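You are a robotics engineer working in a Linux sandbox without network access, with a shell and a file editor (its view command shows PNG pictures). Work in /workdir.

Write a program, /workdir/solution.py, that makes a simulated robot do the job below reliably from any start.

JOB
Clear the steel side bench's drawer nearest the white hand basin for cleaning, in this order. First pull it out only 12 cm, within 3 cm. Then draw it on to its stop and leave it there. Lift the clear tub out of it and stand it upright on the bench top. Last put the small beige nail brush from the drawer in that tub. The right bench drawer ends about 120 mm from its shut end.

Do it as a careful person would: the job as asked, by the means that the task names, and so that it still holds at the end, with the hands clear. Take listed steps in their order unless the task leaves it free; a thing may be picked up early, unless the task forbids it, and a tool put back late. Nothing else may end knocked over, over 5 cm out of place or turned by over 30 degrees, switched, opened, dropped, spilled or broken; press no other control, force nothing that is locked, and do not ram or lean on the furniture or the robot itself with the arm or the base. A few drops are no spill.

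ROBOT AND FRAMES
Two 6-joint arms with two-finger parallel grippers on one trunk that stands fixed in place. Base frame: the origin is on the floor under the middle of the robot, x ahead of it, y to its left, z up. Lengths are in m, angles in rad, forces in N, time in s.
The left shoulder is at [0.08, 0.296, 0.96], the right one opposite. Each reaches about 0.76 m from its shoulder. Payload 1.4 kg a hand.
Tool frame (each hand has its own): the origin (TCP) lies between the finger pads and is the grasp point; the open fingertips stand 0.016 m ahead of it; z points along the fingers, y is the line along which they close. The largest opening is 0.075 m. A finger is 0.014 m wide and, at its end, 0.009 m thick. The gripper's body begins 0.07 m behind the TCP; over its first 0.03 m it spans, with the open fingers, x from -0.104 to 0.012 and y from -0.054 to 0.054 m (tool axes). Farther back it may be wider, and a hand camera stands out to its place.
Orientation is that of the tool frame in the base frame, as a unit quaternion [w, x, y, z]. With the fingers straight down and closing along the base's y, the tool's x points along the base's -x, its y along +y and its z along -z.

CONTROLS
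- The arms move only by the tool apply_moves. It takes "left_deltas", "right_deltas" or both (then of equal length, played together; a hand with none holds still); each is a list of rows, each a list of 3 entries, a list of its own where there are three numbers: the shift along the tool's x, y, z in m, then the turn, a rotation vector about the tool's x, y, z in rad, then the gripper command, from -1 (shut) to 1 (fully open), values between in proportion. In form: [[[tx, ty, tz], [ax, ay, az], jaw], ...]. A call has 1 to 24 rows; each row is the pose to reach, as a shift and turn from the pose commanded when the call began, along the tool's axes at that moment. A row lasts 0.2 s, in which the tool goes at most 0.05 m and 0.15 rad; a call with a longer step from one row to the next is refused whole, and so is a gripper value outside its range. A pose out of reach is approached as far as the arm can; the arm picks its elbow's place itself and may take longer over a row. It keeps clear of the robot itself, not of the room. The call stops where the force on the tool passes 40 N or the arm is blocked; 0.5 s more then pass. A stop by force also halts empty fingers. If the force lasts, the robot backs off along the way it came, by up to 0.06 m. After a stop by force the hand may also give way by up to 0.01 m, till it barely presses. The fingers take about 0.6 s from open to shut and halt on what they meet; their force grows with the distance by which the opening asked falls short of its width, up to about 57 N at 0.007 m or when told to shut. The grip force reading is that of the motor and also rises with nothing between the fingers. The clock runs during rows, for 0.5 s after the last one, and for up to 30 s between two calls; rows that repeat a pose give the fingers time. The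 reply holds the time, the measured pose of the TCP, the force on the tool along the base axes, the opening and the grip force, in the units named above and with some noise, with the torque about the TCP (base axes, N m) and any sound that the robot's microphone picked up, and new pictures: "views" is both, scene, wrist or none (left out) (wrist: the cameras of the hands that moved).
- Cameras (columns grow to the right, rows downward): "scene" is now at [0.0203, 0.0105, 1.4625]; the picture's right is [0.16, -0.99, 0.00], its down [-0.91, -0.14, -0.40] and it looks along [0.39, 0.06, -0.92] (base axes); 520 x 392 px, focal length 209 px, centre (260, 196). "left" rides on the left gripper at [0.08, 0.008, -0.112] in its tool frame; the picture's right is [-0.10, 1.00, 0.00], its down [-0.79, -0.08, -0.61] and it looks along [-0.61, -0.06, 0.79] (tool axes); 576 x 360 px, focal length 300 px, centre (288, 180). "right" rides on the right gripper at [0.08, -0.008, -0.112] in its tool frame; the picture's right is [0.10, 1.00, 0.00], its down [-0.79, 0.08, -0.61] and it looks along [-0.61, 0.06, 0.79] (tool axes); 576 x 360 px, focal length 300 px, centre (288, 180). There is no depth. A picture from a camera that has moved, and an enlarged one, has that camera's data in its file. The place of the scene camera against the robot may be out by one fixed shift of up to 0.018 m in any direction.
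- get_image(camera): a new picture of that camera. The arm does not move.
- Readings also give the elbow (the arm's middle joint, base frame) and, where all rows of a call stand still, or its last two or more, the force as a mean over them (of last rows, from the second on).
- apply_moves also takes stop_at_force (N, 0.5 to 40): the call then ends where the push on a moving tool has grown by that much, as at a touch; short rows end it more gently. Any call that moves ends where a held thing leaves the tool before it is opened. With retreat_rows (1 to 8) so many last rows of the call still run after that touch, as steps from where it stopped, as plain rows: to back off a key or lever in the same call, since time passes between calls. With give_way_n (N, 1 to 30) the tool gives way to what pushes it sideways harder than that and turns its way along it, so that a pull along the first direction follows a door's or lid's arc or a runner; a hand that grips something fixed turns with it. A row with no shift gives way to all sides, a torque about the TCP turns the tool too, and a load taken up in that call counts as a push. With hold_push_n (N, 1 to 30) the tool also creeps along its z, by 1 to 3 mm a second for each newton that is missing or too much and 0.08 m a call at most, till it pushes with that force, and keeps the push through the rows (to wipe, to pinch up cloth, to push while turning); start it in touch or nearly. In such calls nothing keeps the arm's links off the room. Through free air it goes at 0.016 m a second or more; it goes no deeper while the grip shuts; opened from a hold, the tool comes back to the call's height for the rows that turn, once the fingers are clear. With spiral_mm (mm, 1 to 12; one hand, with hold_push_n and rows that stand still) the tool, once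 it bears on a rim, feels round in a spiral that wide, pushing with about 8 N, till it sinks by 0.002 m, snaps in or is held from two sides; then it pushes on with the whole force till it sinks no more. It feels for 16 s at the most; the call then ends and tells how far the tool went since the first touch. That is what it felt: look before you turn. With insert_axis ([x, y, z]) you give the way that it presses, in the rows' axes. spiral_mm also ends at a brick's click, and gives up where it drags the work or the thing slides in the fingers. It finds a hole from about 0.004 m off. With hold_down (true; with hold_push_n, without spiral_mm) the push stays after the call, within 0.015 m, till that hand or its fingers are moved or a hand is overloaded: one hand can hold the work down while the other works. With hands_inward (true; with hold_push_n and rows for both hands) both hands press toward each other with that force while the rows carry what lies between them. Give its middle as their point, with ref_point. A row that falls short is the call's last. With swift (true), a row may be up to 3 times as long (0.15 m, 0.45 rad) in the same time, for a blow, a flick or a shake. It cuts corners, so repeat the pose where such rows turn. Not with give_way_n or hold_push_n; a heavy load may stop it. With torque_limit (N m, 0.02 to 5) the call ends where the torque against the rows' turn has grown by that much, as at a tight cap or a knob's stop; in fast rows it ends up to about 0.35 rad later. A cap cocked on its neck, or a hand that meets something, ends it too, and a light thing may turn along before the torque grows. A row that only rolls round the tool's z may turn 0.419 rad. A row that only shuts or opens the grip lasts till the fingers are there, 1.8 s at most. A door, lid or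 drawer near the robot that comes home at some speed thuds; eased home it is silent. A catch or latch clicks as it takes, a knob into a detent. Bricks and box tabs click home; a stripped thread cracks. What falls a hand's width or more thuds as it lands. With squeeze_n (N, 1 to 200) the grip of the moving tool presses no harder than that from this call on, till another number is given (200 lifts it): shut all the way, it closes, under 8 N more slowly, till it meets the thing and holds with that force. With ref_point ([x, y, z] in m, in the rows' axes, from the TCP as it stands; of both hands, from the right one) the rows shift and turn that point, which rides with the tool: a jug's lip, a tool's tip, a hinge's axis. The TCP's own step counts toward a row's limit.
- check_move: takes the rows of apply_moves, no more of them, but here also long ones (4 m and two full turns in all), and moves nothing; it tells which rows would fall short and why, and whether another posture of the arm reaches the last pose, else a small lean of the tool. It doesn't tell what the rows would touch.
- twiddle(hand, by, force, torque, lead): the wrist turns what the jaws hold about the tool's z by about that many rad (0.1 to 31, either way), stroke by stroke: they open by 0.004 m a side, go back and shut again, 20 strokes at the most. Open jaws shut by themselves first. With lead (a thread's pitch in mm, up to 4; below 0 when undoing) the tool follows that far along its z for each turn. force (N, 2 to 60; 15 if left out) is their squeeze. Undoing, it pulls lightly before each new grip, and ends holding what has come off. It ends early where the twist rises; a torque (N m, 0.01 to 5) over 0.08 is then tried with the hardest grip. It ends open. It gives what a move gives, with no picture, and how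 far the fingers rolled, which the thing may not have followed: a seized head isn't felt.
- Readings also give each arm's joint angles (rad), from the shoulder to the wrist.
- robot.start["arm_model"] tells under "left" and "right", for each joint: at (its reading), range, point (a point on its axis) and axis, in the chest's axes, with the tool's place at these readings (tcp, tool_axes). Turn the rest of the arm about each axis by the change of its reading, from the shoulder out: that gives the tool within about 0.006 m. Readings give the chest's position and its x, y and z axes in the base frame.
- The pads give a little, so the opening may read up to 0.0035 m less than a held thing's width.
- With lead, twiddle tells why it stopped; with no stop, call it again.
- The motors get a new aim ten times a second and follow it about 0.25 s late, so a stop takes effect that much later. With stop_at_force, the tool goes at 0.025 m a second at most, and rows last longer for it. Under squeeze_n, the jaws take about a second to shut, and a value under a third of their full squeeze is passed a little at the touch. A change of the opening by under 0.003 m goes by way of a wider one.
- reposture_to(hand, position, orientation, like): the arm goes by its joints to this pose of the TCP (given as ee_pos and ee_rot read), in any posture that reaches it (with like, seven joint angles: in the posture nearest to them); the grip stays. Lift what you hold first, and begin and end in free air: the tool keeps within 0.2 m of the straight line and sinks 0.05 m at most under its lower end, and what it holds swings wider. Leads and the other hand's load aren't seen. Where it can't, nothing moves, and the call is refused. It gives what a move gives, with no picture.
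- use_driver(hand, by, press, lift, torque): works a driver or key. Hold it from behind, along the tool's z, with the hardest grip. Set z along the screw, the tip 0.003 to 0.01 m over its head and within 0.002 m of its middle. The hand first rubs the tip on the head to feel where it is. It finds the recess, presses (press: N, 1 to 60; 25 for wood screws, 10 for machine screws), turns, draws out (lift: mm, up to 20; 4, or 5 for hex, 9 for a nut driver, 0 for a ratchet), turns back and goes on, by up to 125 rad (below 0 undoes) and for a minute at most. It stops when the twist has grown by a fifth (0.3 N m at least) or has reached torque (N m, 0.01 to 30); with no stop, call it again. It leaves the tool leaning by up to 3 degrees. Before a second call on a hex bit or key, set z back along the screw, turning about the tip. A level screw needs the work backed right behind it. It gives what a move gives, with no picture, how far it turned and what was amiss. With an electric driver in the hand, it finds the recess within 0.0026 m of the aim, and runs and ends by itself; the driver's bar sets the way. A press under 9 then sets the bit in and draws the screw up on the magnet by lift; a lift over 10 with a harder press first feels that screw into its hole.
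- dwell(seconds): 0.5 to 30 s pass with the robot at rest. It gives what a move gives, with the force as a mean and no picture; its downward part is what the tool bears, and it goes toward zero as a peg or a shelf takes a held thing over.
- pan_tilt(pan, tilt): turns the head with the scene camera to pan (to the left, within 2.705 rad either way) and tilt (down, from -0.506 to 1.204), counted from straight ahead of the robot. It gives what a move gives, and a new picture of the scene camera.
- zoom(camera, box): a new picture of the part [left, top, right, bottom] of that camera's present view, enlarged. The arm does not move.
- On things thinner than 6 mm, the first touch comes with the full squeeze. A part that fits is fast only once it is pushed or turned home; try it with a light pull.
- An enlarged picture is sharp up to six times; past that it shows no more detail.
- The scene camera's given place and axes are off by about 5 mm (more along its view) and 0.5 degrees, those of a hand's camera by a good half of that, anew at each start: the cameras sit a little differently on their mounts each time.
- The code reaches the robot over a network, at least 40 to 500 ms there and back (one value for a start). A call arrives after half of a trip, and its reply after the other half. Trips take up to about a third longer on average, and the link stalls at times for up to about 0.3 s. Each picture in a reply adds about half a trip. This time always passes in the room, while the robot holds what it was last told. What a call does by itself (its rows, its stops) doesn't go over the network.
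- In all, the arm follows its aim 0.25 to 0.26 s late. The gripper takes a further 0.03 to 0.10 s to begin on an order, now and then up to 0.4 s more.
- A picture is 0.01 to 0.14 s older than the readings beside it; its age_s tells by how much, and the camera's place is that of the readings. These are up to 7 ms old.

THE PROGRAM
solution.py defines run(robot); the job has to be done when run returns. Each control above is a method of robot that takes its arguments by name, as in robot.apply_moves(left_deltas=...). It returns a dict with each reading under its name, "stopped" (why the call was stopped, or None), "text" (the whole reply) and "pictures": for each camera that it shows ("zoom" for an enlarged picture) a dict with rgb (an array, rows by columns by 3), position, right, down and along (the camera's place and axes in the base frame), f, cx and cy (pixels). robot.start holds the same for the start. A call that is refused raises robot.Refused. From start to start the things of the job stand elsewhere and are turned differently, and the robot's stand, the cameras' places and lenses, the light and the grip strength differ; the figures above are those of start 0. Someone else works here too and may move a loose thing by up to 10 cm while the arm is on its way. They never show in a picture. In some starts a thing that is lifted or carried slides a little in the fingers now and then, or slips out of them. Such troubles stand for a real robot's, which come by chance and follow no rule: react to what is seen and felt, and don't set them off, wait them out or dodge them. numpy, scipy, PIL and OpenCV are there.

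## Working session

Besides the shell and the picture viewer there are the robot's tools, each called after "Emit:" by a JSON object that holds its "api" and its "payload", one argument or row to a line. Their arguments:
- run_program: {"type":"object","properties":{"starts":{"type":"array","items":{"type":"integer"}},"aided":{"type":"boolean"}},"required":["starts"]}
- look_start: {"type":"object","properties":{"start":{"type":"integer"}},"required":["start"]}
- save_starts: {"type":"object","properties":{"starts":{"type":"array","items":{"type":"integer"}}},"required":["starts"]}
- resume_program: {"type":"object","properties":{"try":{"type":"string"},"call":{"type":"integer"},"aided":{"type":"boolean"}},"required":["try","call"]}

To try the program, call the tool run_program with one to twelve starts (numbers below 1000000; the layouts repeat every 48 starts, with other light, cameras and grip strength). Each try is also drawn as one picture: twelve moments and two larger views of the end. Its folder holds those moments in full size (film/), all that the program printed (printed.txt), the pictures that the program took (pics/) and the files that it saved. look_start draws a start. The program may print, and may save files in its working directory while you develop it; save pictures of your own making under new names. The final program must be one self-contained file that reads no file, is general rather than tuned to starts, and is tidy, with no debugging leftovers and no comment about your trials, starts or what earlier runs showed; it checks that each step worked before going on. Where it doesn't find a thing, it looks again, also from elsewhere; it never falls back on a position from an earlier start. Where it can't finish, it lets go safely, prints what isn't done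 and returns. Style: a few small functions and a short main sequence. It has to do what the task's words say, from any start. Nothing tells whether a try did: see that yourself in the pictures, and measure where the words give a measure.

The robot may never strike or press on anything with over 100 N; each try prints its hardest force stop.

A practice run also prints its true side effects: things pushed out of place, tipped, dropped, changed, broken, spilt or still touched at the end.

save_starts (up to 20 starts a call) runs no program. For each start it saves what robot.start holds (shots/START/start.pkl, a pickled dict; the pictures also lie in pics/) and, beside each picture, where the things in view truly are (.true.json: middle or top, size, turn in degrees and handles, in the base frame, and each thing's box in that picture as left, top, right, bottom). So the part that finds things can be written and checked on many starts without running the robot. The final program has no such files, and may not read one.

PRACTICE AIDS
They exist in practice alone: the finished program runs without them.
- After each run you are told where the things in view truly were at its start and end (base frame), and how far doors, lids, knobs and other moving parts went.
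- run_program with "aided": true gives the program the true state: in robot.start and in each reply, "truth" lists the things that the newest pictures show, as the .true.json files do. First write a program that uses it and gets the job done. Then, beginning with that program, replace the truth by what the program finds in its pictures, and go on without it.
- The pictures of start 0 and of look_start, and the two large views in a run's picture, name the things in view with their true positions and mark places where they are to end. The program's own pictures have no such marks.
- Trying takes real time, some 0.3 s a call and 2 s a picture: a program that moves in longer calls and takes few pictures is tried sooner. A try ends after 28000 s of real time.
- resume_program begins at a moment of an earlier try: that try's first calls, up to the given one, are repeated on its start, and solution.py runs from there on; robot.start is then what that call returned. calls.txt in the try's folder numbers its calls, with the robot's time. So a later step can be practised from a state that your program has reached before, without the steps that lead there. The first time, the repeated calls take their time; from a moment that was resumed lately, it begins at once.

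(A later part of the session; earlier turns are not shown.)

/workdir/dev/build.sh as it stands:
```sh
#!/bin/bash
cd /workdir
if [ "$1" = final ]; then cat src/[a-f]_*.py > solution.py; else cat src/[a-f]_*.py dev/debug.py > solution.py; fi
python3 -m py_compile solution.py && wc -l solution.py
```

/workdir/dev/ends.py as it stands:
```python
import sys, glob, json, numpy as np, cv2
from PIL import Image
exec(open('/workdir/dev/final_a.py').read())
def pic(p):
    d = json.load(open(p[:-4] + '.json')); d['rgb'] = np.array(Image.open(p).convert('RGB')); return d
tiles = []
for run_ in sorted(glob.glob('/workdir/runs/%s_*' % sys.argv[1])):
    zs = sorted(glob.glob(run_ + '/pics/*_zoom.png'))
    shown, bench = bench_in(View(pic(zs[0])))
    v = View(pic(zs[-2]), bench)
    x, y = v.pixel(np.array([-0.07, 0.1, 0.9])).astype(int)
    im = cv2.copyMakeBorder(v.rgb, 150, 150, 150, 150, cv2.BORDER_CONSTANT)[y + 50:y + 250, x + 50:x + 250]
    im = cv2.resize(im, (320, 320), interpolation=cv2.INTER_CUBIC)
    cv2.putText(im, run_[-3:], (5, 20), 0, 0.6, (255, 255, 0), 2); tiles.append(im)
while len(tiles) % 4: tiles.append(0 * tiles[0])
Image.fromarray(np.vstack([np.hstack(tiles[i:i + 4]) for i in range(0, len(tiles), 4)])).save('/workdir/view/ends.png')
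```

Emit:
{"api": "run_program", "payload": {
  "starts": [14,23,0,2,26,36,5,1,47,19,20,44],
  "aided": true
}}

```text
start 14: the program ran to its end; ended at 154 s after 75 calls; force stops 0; side effects: spare gastro tub was dragged, not carried; picture: runs/041_start14/film.png
truly, at the start (base frame, m): right bench drawer middle [0.752, 0.178, 0.714], slid to 0.0 (shut 0.0, open 0.36); steel pan middle [0.461, 0.457, 0.91], turned -45.0 degrees; middle bench drawer middle [0.465, 0.465, 0.714], slid to 0.0 (shut 0.0, open 0.36)
truly, at the end (base frame, m): right bench drawer middle [0.497, -0.077, 0.714], slid to 0.36 (shut 0.0, open 0.36); clear tub middle [0.495, -0.137, 0.731], turned -145.0 degrees; side bench top [0.509, 0.58, 0.86], turned -135.0 degrees; nail brush middle [0.362, -0.033, 0.698], turned -144.0 degrees; steel pan middle [0.461, 0.457, 0.91], turned -45.0 degrees; flour scoop middle [0.289, 0.626, 0.887], turned -43.0 degrees; middle bench drawer middle [0.465, 0.465, 0.714], slid to 0.0 (shut 0.0, open 0.36)
truly, parts that move: right bench drawer slides from 0 (shut) to 360 (open) mm: 0 at the start, 0 to 360 on the way, 360 at the end; middle bench drawer slides from 0 (shut) to 360 (open) mm: 0 at the start, 0 to 0 on the way, 0 at the end
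pushed: seen 0.344 true 0.3408 right
after: true 0.3600 mishaps 0

start 23: the program ran to its end; ended at 155 s after 75 calls; force stops 0; side effects: spare gastro tub was dragged, not carried; picture: runs/041_start23/film.png
truly, at the start (base frame, m): right bench drawer middle [0.752, 0.178, 0.714], slid to 0.0 (shut 0.0, open 0.36); steel pan middle [0.461, 0.457, 0.91], turned -45.0 degrees; middle bench drawer middle [0.465, 0.465, 0.714], slid to 0.0 (shut 0.0, open 0.36)
truly, at the end (base frame, m): right bench drawer middle [0.498, -0.076, 0.714], slid to 0.3592 (shut 0.0, open 0.36); clear tub middle [0.606, -0.084, 0.731], turned 96.0 degrees; side bench top [0.509, 0.58, 0.86], turned -135.0 degrees; nail brush middle [0.469, 0.039, 0.698], turned -106.0 degrees; steel pan middle [0.461, 0.457, 0.91], turned -45.0 degrees; flour scoop middle [0.289, 0.626, 0.887], turned -43.0 degrees; middle bench drawer middle [0.465, 0.465, 0.714], slid to 0.0 (shut 0.0, open 0.36); tea towel middle [0.634, 0.719, 0.863]
truly, parts that move: right bench drawer slides from 0 (shut) to 360 (open) mm: 0 at the start, 0 to 360 on the way, 359.2 at the end; middle bench drawer slides from 0 (shut) to 360 (open) mm: 0 at the start, 0 to 0 on the way, 0 at the end
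pushed: seen 0.342 true 0.3390 right
after: true 0.3592 mishaps 0

start 0: the program ran to its end; ended at 153 s after 75 calls; force stops 0; side effects: spare gastro tub was dragged, not carried; picture: runs/041_start0/film.png
truly, at the start (base frame, m): right bench drawer middle [0.787, 0.142, 0.714], slid to 0.0 (shut 0.0, open 0.36); steel pan middle [0.496, 0.422, 0.91], turned -45.0 degrees; middle bench drawer middle [0.5, 0.429, 0.714], slid to 0.0 (shut 0.0, open 0.36); flour scoop middle [0.325, 0.591, 0.887], turned -43.0 degrees
truly, at the end (base frame, m): right bench drawer middle [0.533, -0.112, 0.714], slid to 0.36 (shut 0.0, open 0.36); clear tub middle [0.546, -0.203, 0.731], turned -42.0 degrees; side bench top [0.544, 0.544, 0.86], turned -135.0 degrees; nail brush middle [0.421, -0.051, 0.698], turned 100.0 degrees; flour scoop middle [0.325, 0.591, 0.887], turned -43.0 degrees; steel pan middle [0.496, 0.422, 0.91], turned -45.0 degrees; tray of chicken breast middle [0.162, 0.752, 0.884], turned -47.0 degrees; middle bench drawer middle [0.5, 0.429, 0.714], slid to 0.0 (shut 0.0, open 0.36)
truly, parts that move: right bench drawer slides from 0 (shut) to 360 (open) mm: 0 at the start, 0 to 360 on the way, 360 at the end; middle bench drawer slides from 0 (shut) to 360 (open) mm: 0 at the start, 0 to 0 on the way, 0 at the end
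pushed: seen 0.350 true 0.3483 right
after: true 0.3600 mishaps 0

start 2: the program ran to its end; ended at 162 s after 73 calls; force stops 0; side effects: spare gastro tub was dragged, not carried; picture: runs/041_start2/film.png
truly, at the start (base frame, m): right bench drawer middle [0.787, 0.213, 0.714], slid to 0.0 (shut 0.0, open 0.36); steel pan middle [0.496, 0.492, 0.91], turned -45.0 degrees; middle bench drawer middle [0.5, 0.5, 0.714], slid to 0.0 (shut 0.0, open 0.36)
truly, at the end (base frame, m): right bench drawer middle [0.533, -0.042, 0.714], slid to 0.36 (shut 0.0, open 0.36); clear tub middle [0.614, -0.065, 0.731], turned 33.0 degrees; side bench top [0.544, 0.615, 0.86], turned -135.0 degrees; nail brush middle [0.404, -0.009, 0.698], turned 80.0 degrees; steel pan middle [0.496, 0.492, 0.91], turned -45.0 degrees; flour scoop middle [0.325, 0.662, 0.887], turned -43.0 degrees; middle bench drawer middle [0.5, 0.5, 0.714], slid to 0.0 (shut 0.0, open 0.36)
truly, parts that move: right bench drawer slides from 0 (shut) to 360 (open) mm: 0 at the start, 0 to 360 on the way, 360 at the end; middle bench drawer slides from 0 (shut) to 360 (open) mm: 0 at the start, 0 to 0 on the way, 0 at the end
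pushed: seen 0.350 true 0.3474 right
after: true 0.3600 mishaps 0

start 26: the program ran to its end; ended at 154 s after 77 calls; force stops 0; side effects: spare gastro tub was dragged, not carried; picture: runs/041_start26/film.png
truly, at the start (base frame, m): right bench drawer middle [0.787, 0.284, 0.714], slid to 0.0 (shut 0.0, open 0.36); steel pan middle [0.496, 0.563, 0.91], turned -45.0 degrees; middle bench drawer middle [0.5, 0.571, 0.714], slid to 0.0 (shut 0.0, open 0.36); flour scoop middle [0.325, 0.732, 0.887], turned -43.0 degrees
truly, at the end (base frame, m): right bench drawer middle [0.533, 0.029, 0.714], slid to 0.36 (shut 0.0, open 0.36); clear tub middle [0.672, 0.029, 0.731], turned 44.0 degrees; nail brush middle [0.537, 0.121, 0.698], turned -103.0 degrees; steel pan middle [0.496, 0.563, 0.91], turned -45.0 degrees; flour scoop middle [0.325, 0.732, 0.887], turned -43.0 degrees; middle bench drawer middle [0.5, 0.571, 0.714], slid to 0.0 (shut 0.0, open 0.36)
truly, parts that move: right bench drawer slides from 0 (shut) to 360 (open) mm: 0 at the start, 0 to 360 on the way, 360 at the end; middle bench drawer slides from 0 (shut) to 360 (open) mm: 0 at the start, 0 to 0 on the way, 0 at the end
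pushed: seen 0.350 true 0.3480 right
after: true 0.3600 mishaps 0

start 36: the program ran to its end; ended at 167 s after 76 calls; force stops 0; side effects: spare gastro tub was dragged, not carried; picture: runs/041_start36/film.png
truly, at the start (base frame, m): right bench drawer middle [0.787, 0.284, 0.714], slid to 0.0 (shut 0.0, open 0.36); steel pan middle [0.496, 0.563, 0.91], turned -45.0 degrees; middle bench drawer middle [0.5, 0.571, 0.714], slid to 0.0 (shut 0.0, open 0.36); flour scoop middle [0.325, 0.732, 0.887], turned -43.0 degrees
truly, at the end (base frame, m): right bench drawer middle [0.533, 0.029, 0.714], slid to 0.36 (shut 0.0, open 0.36); clear tub middle [0.645, 0.07, 0.731], turned -54.0 degrees; nail brush middle [0.481, 0.012, 0.698], turned -151.0 degrees; steel pan middle [0.496, 0.563, 0.91], turned -45.0 degrees; flour scoop middle [0.325, 0.732, 0.887], turned -43.0 degrees; middle bench drawer middle [0.5, 0.571, 0.714], slid to 0.0 (shut 0.0, open 0.36)
truly, parts that move: right bench drawer slides from 0 (shut) to 360 (open) mm: 0 at the start, 0 to 360 on the way, 360 at the end; middle bench drawer slides from 0 (shut) to 360 (open) mm: 0 at the start, 0 to 0 on the way, 0 at the end
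pushed: seen 0.348 true 0.3473 right
after: true 0.3600 mishaps 0

start 5: the program ran to its end; ended at 169 s after 74 calls; force stops 0; side effects: spare gastro tub was dragged, not carried; picture: runs/041_start5/film.png
truly, at the start (base frame, m): right bench drawer middle [0.822, 0.107, 0.714], slid to 0.0 (shut 0.0, open 0.36); steel pan middle [0.532, 0.386, 0.91], turned -45.0 degrees; flour scoop middle [0.36, 0.556, 0.887], turned -43.0 degrees; middle bench drawer middle [0.535, 0.394, 0.714], slid to 0.0 (shut 0.0, open 0.36)
truly, at the end (base frame, m): right bench drawer middle [0.568, -0.147, 0.714], slid to 0.3597 (shut 0.0, open 0.36); clear tub middle [0.678, -0.093, 0.731], turned -34.0 degrees; side bench top [0.58, 0.509, 0.86], turned -135.0 degrees; nail brush middle [0.525, 0.011, 0.698], turned 15.0 degrees; flour scoop middle [0.36, 0.556, 0.887], turned -43.0 degrees; steel pan middle [0.532, 0.386, 0.91], turned -45.0 degrees; tray of chicken breast middle [0.198, 0.716, 0.884], turned -47.0 degrees; middle bench drawer middle [0.535, 0.394, 0.714], slid to 0.0 (shut 0.0, open 0.36); left bench drawer middle [0.248, 0.681, 0.714], slid to 0.0 (shut 0.0, open 0.36)
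truly, parts that move: right bench drawer slides from 0 (shut) to 360 (open) mm: 0 at the start, 0 to 360 on the way, 359.7 at the end; middle bench drawer slides from 0 (shut) to 360 (open) mm: 0 at the start, 0 to 0 on the way, 0 at the end; left bench drawer slides from 0 (shut) to 360 (open) mm: 0 at the start, 0 to 0 on the way, 0 at the end
pushed: seen 0.350 true 0.3464 right
after: true 0.3597 mishaps 0

start 1: the program ran to its end; ended at 139 s after 74 calls; force stops 0; side effects: spare gastro tub was dragged, not carried; picture: runs/041_start1/film.png
truly, at the start (base frame, m): right bench drawer middle [0.822, 0.178, 0.714], slid to 0.0 (shut 0.0, open 0.36); steel pan middle [0.532, 0.457, 0.91], turned -45.0 degrees; middle bench drawer middle [0.535, 0.465, 0.714], slid to 0.0 (shut 0.0, open 0.36)
truly, at the end (base frame, m): right bench drawer middle [0.568, -0.077, 0.714], slid to 0.36 (shut 0.0, open 0.36); clear tub middle [0.597, -0.081, 0.731], turned -127.0 degrees; side bench top [0.58, 0.58, 0.86], turned -135.0 degrees; nail brush middle [0.525, 0.069, 0.698], turned -44.0 degrees; steel pan middle [0.532, 0.457, 0.91], turned -45.0 degrees; flour scoop middle [0.36, 0.626, 0.887], turned -43.0 degrees; middle bench drawer middle [0.535, 0.465, 0.714], slid to 0.0 (shut 0.0, open 0.36)
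truly, parts that move: right bench drawer slides from 0 (shut) to 360 (open) mm: 0 at the start, 0 to 360 on the way, 360 at the end; middle bench drawer slides from 0 (shut) to 360 (open) mm: 0 at the start, 0 to 0 on the way, 0 at the end
pushed: seen 0.344 true 0.3419 right
after: true 0.3600 mishaps 0

start 47: the program ran to its end; ended at 165 s after 72 calls; force stops 0; side effects: spare gastro tub was dragged, not carried; picture: runs/041_start47/film.png
truly, at the start (base frame, m): right bench drawer middle [0.822, 0.178, 0.714], slid to 0.0 (shut 0.0, open 0.36); steel pan middle [0.532, 0.457, 0.91], turned -45.0 degrees; middle bench drawer middle [0.535, 0.465, 0.714], slid to 0.0 (shut 0.0, open 0.36)
truly, at the end (base frame, m): right bench drawer middle [0.568, -0.077, 0.714], slid to 0.36 (shut 0.0, open 0.36); clear tub middle [0.588, -0.176, 0.731], turned -47.0 degrees; side bench top [0.58, 0.58, 0.86], turned -135.0 degrees; nail brush middle [0.536, -0.024, 0.698], turned 58.0 degrees; steel pan middle [0.532, 0.457, 0.91], turned -45.0 degrees; flour scoop middle [0.36, 0.626, 0.887], turned -43.0 degrees; tray of chicken breast middle [0.198, 0.787, 0.884], turned -47.0 degrees; middle bench drawer middle [0.535, 0.465, 0.714], slid to 0.0 (shut 0.0, open 0.36)
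truly, parts that move: right bench drawer slides from 0 (shut) to 360 (open) mm: 0 at the start, 0 to 360 on the way, 360 at the end; middle bench drawer slides from 0 (shut) to 360 (open) mm: 0 at the start, 0 to 0 on the way, 0 at the end
pushed: seen 0.350 true 0.3468 right
after: true 0.3600 mishaps 0

start 19: the program ran to its end; ended at 143 s after 74 calls; force stops 0; side effects: spare gastro tub was dragged, not carried; picture: runs/041_start19/film.png
truly, at the start (base frame, m): right bench drawer middle [0.858, 0.072, 0.714], slid to 0.0 (shut 0.0, open 0.36); steel pan middle [0.567, 0.351, 0.91], turned -45.0 degrees; flour scoop middle [0.395, 0.52, 0.887], turned -43.0 degrees; middle bench drawer middle [0.571, 0.359, 0.714], slid to 0.0 (shut 0.0, open 0.36); left bench drawer middle [0.284, 0.646, 0.714], slid to 0.0 (shut 0.0, open 0.36); tray of chicken breast middle [0.233, 0.681, 0.884], turned -47.0 degrees
truly, at the end (base frame, m): right bench drawer middle [0.603, -0.183, 0.714], slid to 0.36 (shut 0.0, open 0.36); clear tub middle [0.725, -0.141, 0.731], turned 147.0 degrees; side bench top [0.615, 0.474, 0.86], turned -135.0 degrees; nail brush middle [0.453, -0.163, 0.698], turned 177.0 degrees; flour scoop middle [0.395, 0.52, 0.887], turned -43.0 degrees; steel pan middle [0.567, 0.351, 0.91], turned -45.0 degrees; tray of chicken breast middle [0.233, 0.681, 0.884], turned -47.0 degrees; left bench drawer middle [0.284, 0.646, 0.714], slid to 0.0 (shut 0.0, open 0.36); middle bench drawer middle [0.571, 0.359, 0.714], slid to 0.0 (shut 0.0, open 0.36)
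truly, parts that move: right bench drawer slides from 0 (shut) to 360 (open) mm: 0 at the start, 0 to 360 on the way, 360 at the end; middle bench drawer slides from 0 (shut) to 360 (open) mm: 0 at the start, 0 to 0 on the way, 0 at the end; left bench drawer slides from 0 (shut) to 360 (open) mm: 0 at the start, 0 to 0 on the way, 0 at the end
pushed: seen 0.352 true 0.3495 right
after: true 0.3600 mishaps 0

start 20: the program ran to its end; ended at 141 s after 73 calls; force stops 0; side effects: spare gastro tub was dragged, not carried; picture: runs/041_start20/film.png
truly, at the start (base frame, m): right bench drawer middle [0.858, 0.142, 0.714], slid to 0.0 (shut 0.0, open 0.36); steel pan middle [0.567, 0.422, 0.91], turned -45.0 degrees; middle bench drawer middle [0.571, 0.429, 0.714], slid to 0.0 (shut 0.0, open 0.36)
truly, at the end (base frame, m): right bench drawer middle [0.603, -0.112, 0.714], slid to 0.36 (shut 0.0, open 0.36); clear tub middle [0.689, -0.089, 0.731], turned 120.0 degrees; side bench top [0.615, 0.544, 0.86], turned -135.0 degrees; nail brush middle [0.519, -0.16, 0.698], turned -39.0 degrees; flour scoop middle [0.395, 0.591, 0.887], turned -43.0 degrees; steel pan middle [0.567, 0.422, 0.91], turned -45.0 degrees; tray of chicken breast middle [0.233, 0.752, 0.884], turned -47.0 degrees; middle bench drawer middle [0.571, 0.429, 0.714], slid to 0.0 (shut 0.0, open 0.36)
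truly, parts that move: right bench drawer slides from 0 (shut) to 360 (open) mm: 0 at the start, 0 to 360 on the way, 360 at the end; middle bench drawer slides from 0 (shut) to 360 (open) mm: 0 at the start, 0 to 0 on the way, 0 at the end
pushed: seen 0.350 true 0.3477 right
after: true 0.3600 mishaps 0

start 44: the program ran to its end; ended at 167 s after 75 calls; force stops 0; side effects: spare gastro tub was dragged, not carried; picture: runs/041_start44/film.png
truly, at the start (base frame, m): right bench drawer middle [0.929, 0.001, 0.714], slid to 0.0 (shut 0.0, open 0.36); side bench top [0.686, 0.403, 0.86], turned -135.0 degrees; flour scoop middle [0.466, 0.45, 0.887], turned -43.0 degrees; tray of chicken breast middle [0.304, 0.61, 0.884], turned -47.0 degrees; left bench drawer middle [0.354, 0.575, 0.714], slid to 0.0 (shut 0.0, open 0.36); steel pan middle [0.638, 0.28, 0.91], turned -45.0 degrees; middle bench drawer middle [0.641, 0.288, 0.714], slid to 0.0 (shut 0.0, open 0.36)
truly, at the end (base frame, m): right bench drawer middle [0.674, -0.254, 0.714], slid to 0.36 (shut 0.0, open 0.36); clear tub middle [0.686, -0.307, 0.731], turned 155.0 degrees; side bench top [0.686, 0.403, 0.86], turned -135.0 degrees; nail brush middle [0.573, -0.165, 0.698], turned 96.0 degrees; flour scoop middle [0.466, 0.45, 0.887], turned -43.0 degrees; tray of chicken breast middle [0.304, 0.61, 0.884], turned -47.0 degrees; left bench drawer middle [0.354, 0.575, 0.714], slid to 0.0 (shut 0.0, open 0.36); steel pan middle [0.638, 0.28, 0.91], turned -45.0 degrees
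truly, parts that move: right bench drawer slides from 0 (shut) to 360 (open) mm: 0 at the start, 0 to 360 on the way, 360 at the end; left bench drawer slides from 0 (shut) to 360 (open) mm: 0 at the start, 0 to 0 on the way, 0 at the end; middle bench drawer slides from 0 (shut) to 360 (open) mm: 0 at the start, 0 to 0 on the way, 0 at the end
pushed: seen 0.350 true 0.3492 right
after: true 0.3600 mishaps 0
```

```bash
cd /workdir; dev/build.sh final; cp solution.py dev/final_d.py; rm -rf src_v5_backup; cp -r src src_v6; md5sum solution.py
```

```text
1322 solution.py
4926e3ddc6ed1203712b9b8be2084747  solution.py
```

Emit:
{"api": "run_program", "payload": {
  "starts": [196,197,198,199,200,201,202,203,204,205,206,207]
}}

```text
start 196: the program ran to its end; ended at 271 s after 101 calls; force stops 0; side effects: none; picture: runs/042_start196/film.png
truly, at the start (base frame, m): right bench drawer middle [0.787, 0.142, 0.714], slid to 0.0 (shut 0.0, open 0.36); steel pan middle [0.496, 0.422, 0.91], turned -45.0 degrees; middle bench drawer middle [0.5, 0.429, 0.714], slid to 0.0 (shut 0.0, open 0.36)
truly, at the end (base frame, m): right bench drawer middle [0.533, -0.112, 0.714], slid to 0.3598 (shut 0.0, open 0.36); clear tub middle [0.658, 0.131, 0.91], turned -74.0 degrees; side bench top [0.544, 0.544, 0.86], turned -135.0 degrees; nail brush middle [0.642, 0.122, 0.909], turned -137.0 degrees; flour scoop middle [0.325, 0.591, 0.887], turned -43.0 degrees; steel pan middle [0.496, 0.422, 0.91], turned -45.0 degrees; middle bench drawer middle [0.5, 0.429, 0.714], slid to 0.0 (shut 0.0, open 0.36)
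truly, parts that move: right bench drawer slides from 0 (shut) to 360 (open) mm: 0 at the start, 0 to 360 on the way, 359.8 at the end; middle bench drawer slides from 0 (shut) to 360 (open) mm: 0 at the start, 0 to 0 on the way, 0 at the end; double wall unit light button slides from 0 (shut) to 2 (open) mm: -0 at the start, -0 to -0 on the way, -0 at the end
Done.

start 197: the program ran to its end; ended at 255 s after 98 calls; force stops 0; side effects: none; picture: runs/042_start197/film.png
truly, at the start (base frame, m): right bench drawer middle [0.822, 0.107, 0.714], slid to 0.0 (shut 0.0, open 0.36); steel pan middle [0.532, 0.386, 0.91], turned -45.0 degrees; flour scoop middle [0.36, 0.556, 0.887], turned -43.0 degrees; middle bench drawer middle [0.535, 0.394, 0.714], slid to 0.0 (shut 0.0, open 0.36)
truly, at the end (base frame, m): right bench drawer middle [0.568, -0.148, 0.714], slid to 0.36 (shut 0.0, open 0.36); clear tub middle [0.697, 0.094, 0.91], turned -33.0 degrees; side bench top [0.58, 0.509, 0.86], turned -135.0 degrees; nail brush middle [0.718, 0.088, 0.881], turned -5.0 degrees; flour scoop middle [0.36, 0.556, 0.887], turned -43.0 degrees; steel pan middle [0.532, 0.386, 0.91], turned -45.0 degrees; middle bench drawer middle [0.535, 0.394, 0.714], slid to 0.0 (shut 0.0, open 0.36); left bench drawer middle [0.248, 0.681, 0.714], slid to 0.0 (shut 0.0, open 0.36)
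truly, parts that move: right bench drawer slides from 0 (shut) to 360 (open) mm: 0 at the start, 0 to 360 on the way, 360 at the end; middle bench drawer slides from 0 (shut) to 360 (open) mm: 0 at the start, 0 to 0 on the way, 0 at the end; left bench drawer slides from 0 (shut) to 360 (open) mm: 0 at the start, 0 to 0 on the way, 0 at the end
Done.

start 198: the program ran to its end; ended at 277 s after 100 calls; force stops 0; side effects: none; picture: runs/042_start198/film.png
truly, at the start (base frame, m): right bench drawer middle [0.787, 0.142, 0.714], slid to 0.0 (shut 0.0, open 0.36); steel pan middle [0.496, 0.422, 0.91], turned -45.0 degrees; middle bench drawer middle [0.5, 0.429, 0.714], slid to 0.0 (shut 0.0, open 0.36)
truly, at the end (base frame, m): right bench drawer middle [0.533, -0.112, 0.714], slid to 0.3599 (shut 0.0, open 0.36); clear tub middle [0.61, 0.146, 0.91], turned -157.0 degrees; side bench top [0.544, 0.544, 0.86], turned -135.0 degrees; nail brush middle [0.633, 0.132, 0.881], turned 34.0 degrees; steel pan middle [0.496, 0.422, 0.91], turned -45.0 degrees; flour scoop middle [0.325, 0.591, 0.887], turned -43.0 degrees; middle bench drawer middle [0.5, 0.429, 0.714], slid to 0.0 (shut 0.0, open 0.36)
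truly, parts that move: right bench drawer slides from 0 (shut) to 360 (open) mm: 0 at the start, 0 to 360 on the way, 359.9 at the end; middle bench drawer slides from 0 (shut) to 360 (open) mm: 0 at the start, 0 to 0 on the way, 0 at the end
Done.

start 199: the program ran to its end; ended at 346 s after 125 calls; force stops 0; side effects: none; picture: runs/042_start199/film.png
truly, at the start (base frame, m): right bench drawer middle [0.787, 0.142, 0.714], slid to 0.0 (shut 0.0, open 0.36); steel pan middle [0.496, 0.422, 0.91], turned -45.0 degrees; middle bench drawer middle [0.5, 0.429, 0.714], slid to 0.0 (shut 0.0, open 0.36)
truly, at the end (base frame, m): right bench drawer middle [0.533, -0.112, 0.714], slid to 0.36 (shut 0.0, open 0.36); clear tub middle [0.654, 0.137, 0.91], turned -142.0 degrees; side bench top [0.544, 0.544, 0.86], turned -135.0 degrees; nail brush middle [0.625, 0.121, 0.909], turned 23.0 degrees; steel pan middle [0.496, 0.422, 0.91], turned -45.0 degrees; flour scoop middle [0.325, 0.591, 0.887], turned -43.0 degrees; middle bench drawer middle [0.5, 0.429, 0.714], slid to 0.0 (shut 0.0, open 0.36)
truly, parts that move: right bench drawer slides from 0 (shut) to 360 (open) mm: 0 at the start, 0 to 360 on the way, 360 at the end; middle bench drawer slides from 0 (shut) to 360 (open) mm: 0 at the start, 0 to 0 on the way, 0 at the end; double wall unit light button slides from 0 (shut) to 2 (open) mm: -0 at the start, -0 to -0 on the way, -0 at the end
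Done.

start 200: the program ran to its end; ended at 365 s after 132 calls; force stops 0; side effects: none; picture: runs/042_start200/film.png
truly, at the start (base frame, m): right bench drawer middle [0.822, 0.178, 0.714], slid to 0.0 (shut 0.0, open 0.36); steel pan middle [0.532, 0.457, 0.91], turned -45.0 degrees; middle bench drawer middle [0.535, 0.465, 0.714], slid to 0.0 (shut 0.0, open 0.36); flour scoop middle [0.36, 0.626, 0.887], turned -43.0 degrees
truly, at the end (base frame, m): right bench drawer middle [0.568, -0.077, 0.714], slid to 0.36 (shut 0.0, open 0.36); clear tub middle [0.664, 0.19, 0.91], turned -111.0 degrees; side bench top [0.58, 0.58, 0.86], turned -135.0 degrees; nail brush middle [0.647, 0.15, 0.881], turned 166.0 degrees; steel pan middle [0.532, 0.457, 0.91], turned -45.0 degrees; flour scoop middle [0.36, 0.626, 0.887], turned -43.0 degrees; middle bench drawer middle [0.535, 0.465, 0.714], slid to 0.0 (shut 0.0, open 0.36)
truly, parts that move: right bench drawer slides from 0 (shut) to 360 (open) mm: 0 at the start, 0 to 360 on the way, 360 at the end; middle bench drawer slides from 0 (shut) to 360 (open) mm: 0 at the start, 0 to 0 on the way, 0 at the end
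Done.

start 201: the program ran to its end; ended at 320 s after 118 calls; force stops 0; side effects: none; picture: runs/042_start201/film.png
truly, at the start (base frame, m): right bench drawer middle [0.787, 0.142, 0.714], slid to 0.0 (shut 0.0, open 0.36); steel pan middle [0.496, 0.422, 0.91], turned -45.0 degrees; middle bench drawer middle [0.5, 0.429, 0.714], slid to 0.0 (shut 0.0, open 0.36)
truly, at the end (base frame, m): right bench drawer middle [0.533, -0.112, 0.714], slid to 0.36 (shut 0.0, open 0.36); clear tub middle [0.647, 0.151, 0.91], turned 140.0 degrees; side bench top [0.544, 0.544, 0.86], turned -135.0 degrees; nail brush middle [0.668, 0.134, 0.882], turned -133.0 degrees; steel pan middle [0.496, 0.422, 0.91], turned -45.0 degrees; flour scoop middle [0.325, 0.591, 0.887], turned -43.0 degrees; tray of chicken breast middle [0.162, 0.752, 0.884], turned -47.0 degrees; middle bench drawer middle [0.5, 0.429, 0.714], slid to 0.0 (shut 0.0, open 0.36)
truly, parts that move: right bench drawer slides from 0 (shut) to 360 (open) mm: 0 at the start, 0 to 360 on the way, 360 at the end; middle bench drawer slides from 0 (shut) to 360 (open) mm: 0 at the start, 0 to 0 on the way, 0 at the end
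Done.

start 202: the program ran to its end; ended at 343 s after 127 calls; force stops 0; side effects: none; picture: runs/042_start202/film.png
truly, at the start (base frame, m): right bench drawer middle [0.787, 0.213, 0.714], slid to 0.0 (shut 0.0, open 0.36); steel pan middle [0.496, 0.492, 0.91], turned -45.0 degrees; middle bench drawer middle [0.5, 0.5, 0.714], slid to 0.0 (shut 0.0, open 0.36)
truly, at the end (base frame, m): right bench drawer middle [0.533, -0.042, 0.714], slid to 0.3599 (shut 0.0, open 0.36); clear tub middle [0.653, 0.216, 0.91], turned 160.0 degrees; side bench top [0.544, 0.615, 0.86], turned -135.0 degrees; nail brush middle [0.662, 0.194, 0.881], turned -177.0 degrees; steel pan middle [0.496, 0.492, 0.91], turned -45.0 degrees; flour scoop middle [0.325, 0.662, 0.887], turned -43.0 degrees; middle bench drawer middle [0.5, 0.5, 0.714], slid to 0.0 (shut 0.0, open 0.36)
truly, parts that move: right bench drawer slides from 0 (shut) to 360 (open) mm: 0 at the start, 0 to 360 on the way, 359.9 at the end; middle bench drawer slides from 0 (shut) to 360 (open) mm: 0 at the start, 0 to 0 on the way, 0 at the end
Done.

start 203: the program ran to its end; ended at 346 s after 125 calls; force stops 0; side effects: none; picture: runs/042_start203/film.png
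truly, at the start (base frame, m): right bench drawer middle [0.787, 0.142, 0.714], slid to 0.0 (shut 0.0, open 0.36); steel pan middle [0.496, 0.422, 0.91], turned -45.0 degrees; middle bench drawer middle [0.5, 0.429, 0.714], slid to 0.0 (shut 0.0, open 0.36)
truly, at the end (base frame, m): right bench drawer middle [0.533, -0.112, 0.714], slid to 0.3598 (shut 0.0, open 0.36); clear tub middle [0.641, 0.132, 0.91], turned 144.0 degrees; side bench top [0.544, 0.544, 0.86], turned -135.0 degrees; nail brush middle [0.625, 0.115, 0.882], turned 161.0 degrees; steel pan middle [0.496, 0.422, 0.91], turned -45.0 degrees; flour scoop middle [0.325, 0.591, 0.887], turned -43.0 degrees; middle bench drawer middle [0.5, 0.429, 0.714], slid to 0.0 (shut 0.0, open 0.36); tea towel middle [0.669, 0.684, 0.863]
truly, parts that move: right bench drawer slides from 0 (shut) to 360 (open) mm: 0 at the start, 0 to 360 on the way, 359.8 at the end; middle bench drawer slides from 0 (shut) to 360 (open) mm: 0 at the start, 0 to 0 on the way, 0 at the end; double wall unit light button slides from 0 (shut) to 2 (open) mm: -0 at the start, -0 to -0 on the way, -0 at the end
Done.

start 204: the simulator could not run this start; take another

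start 205: the program ran to its end; ended at 329 s after 117 calls; force stops 0; side effects: none; picture: runs/042_start205/film.png
truly, at the start (base frame, m): right bench drawer middle [0.822, 0.107, 0.714], slid to 0.0 (shut 0.0, open 0.36); steel pan middle [0.532, 0.386, 0.91], turned -45.0 degrees; middle bench drawer middle [0.535, 0.394, 0.714], slid to 0.0 (shut 0.0, open 0.36)
truly, at the end (base frame, m): right bench drawer middle [0.568, -0.148, 0.714], slid to 0.3599 (shut 0.0, open 0.36); clear tub middle [0.681, 0.108, 0.91], turned 142.0 degrees; side bench top [0.58, 0.509, 0.86], turned -135.0 degrees; nail brush middle [0.657, 0.113, 0.881], turned -151.0 degrees; flour scoop middle [0.36, 0.556, 0.887], turned -43.0 degrees; steel pan middle [0.532, 0.386, 0.91], turned -45.0 degrees; tray of chicken breast middle [0.198, 0.716, 0.884], turned -47.0 degrees; middle bench drawer middle [0.535, 0.394, 0.714], slid to 0.0 (shut 0.0, open 0.36); left bench drawer middle [0.248, 0.681, 0.714], slid to 0.0 (shut 0.0, open 0.36)
truly, parts that move: right bench drawer slides from 0 (shut) to 360 (open) mm: 0 at the start, 0 to 360 on the way, 359.9 at the end; middle bench drawer slides from 0 (shut) to 360 (open) mm: 0 at the start, 0 to 0 on the way, 0 at the end; left bench drawer slides from 0 (shut) to 360 (open) mm: 0 at the start, 0 to 0 on the way, 0 at the end; double wall unit light button slides from 0 (shut) to 2 (open) mm: -0 at the start, -0 to -0 on the way, -0 at the end
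Done.

start 206: the program ran to its end; ended at 295 s after 101 calls; force stops 0; side effects: none; picture: runs/042_start206/film.png
truly, at the start (base frame, m): right bench drawer middle [0.752, 0.178, 0.714], slid to 0.0 (shut 0.0, open 0.36); steel pan middle [0.461, 0.457, 0.91], turned -45.0 degrees; middle bench drawer middle [0.465, 0.465, 0.714], slid to 0.0 (shut 0.0, open 0.36)
truly, at the end (base frame, m): right bench drawer middle [0.497, -0.077, 0.714], slid to 0.36 (shut 0.0, open 0.36); clear tub middle [0.643, 0.177, 0.91], turned -54.0 degrees; side bench top [0.509, 0.58, 0.86], turned -135.0 degrees; nail brush middle [0.623, 0.194, 0.881], turned -137.0 degrees; steel pan middle [0.461, 0.457, 0.91], turned -45.0 degrees; flour scoop middle [0.289, 0.626, 0.887], turned -43.0 degrees; middle bench drawer middle [0.465, 0.465, 0.714], slid to 0.0 (shut 0.0, open 0.36)
truly, parts that move: right bench drawer slides from 0 (shut) to 360 (open) mm: 0 at the start, 0 to 360 on the way, 360 at the end; middle bench drawer slides from 0 (shut) to 360 (open) mm: 0 at the start, 0 to 0 on the way, 0 at the end; double wall unit light button slides from 0 (shut) to 2 (open) mm: -0 at the start, -0 to -0 on the way, -0 at the end
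Done.

start 207: the program ran to its end; ended at 250 s after 100 calls; force stops 0; side effects: none; picture: runs/042_start207/film.png
truly, at the start (base frame, m): right bench drawer middle [0.787, 0.142, 0.714], slid to 0.0 (shut 0.0, open 0.36); steel pan middle [0.496, 0.422, 0.91], turned -45.0 degrees; middle bench drawer middle [0.5, 0.429, 0.714], slid to 0.0 (shut 0.0, open 0.36)
truly, at the end (base frame, m): right bench drawer middle [0.533, -0.112, 0.714], slid to 0.36 (shut 0.0, open 0.36); clear tub middle [0.642, 0.148, 0.91], turned 59.0 degrees; side bench top [0.544, 0.544, 0.86], turned -135.0 degrees; nail brush middle [0.636, 0.163, 0.881], turned 44.0 degrees; steel pan middle [0.496, 0.422, 0.91], turned -45.0 degrees; flour scoop middle [0.325, 0.591, 0.887], turned -43.0 degrees; middle bench drawer middle [0.5, 0.429, 0.714], slid to 0.0 (shut 0.0, open 0.36)
truly, parts that move: right bench drawer slides from 0 (shut) to 360 (open) mm: 0 at the start, 0 to 360 on the way, 360 at the end; middle bench drawer slides from 0 (shut) to 360 (open) mm: 0 at the start, 0 to 0 on the way, 0 at the end; double wall unit light button slides from 0 (shut) to 2 (open) mm: -0 at the start, -0 to -0 on the way, -0 at the end
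Done.
```

```bash
cd /workdir; ls -d runs/042_*; ls runs/042_start204 2>/dev/null; python3 dev/first.py 042; python3 dev/ends.py 042
```

```text
runs/042_start196
runs/042_start197
runs/042_start198
runs/042_start199
runs/042_start200
runs/042_start201
runs/042_start202
runs/042_start203
runs/042_start205
runs/042_start206
runs/042_start207
start196 first pull 124 mm (support 41)
start197 first pull 118 mm (support 49)
start198 first pull 118 mm (support 46)
start199 first pull 118 mm (support 39)
start200 first pull 118 mm (support 44)
start201 first pull 120 mm (support 44)
start202 first pull 122 mm (support 43)
start203 first pull 120 mm (support 42)
start205 first pull 122 mm (support 49)
start206 first pull 118 mm (support 41)
start207 first pull 122 mm (support 42)
```

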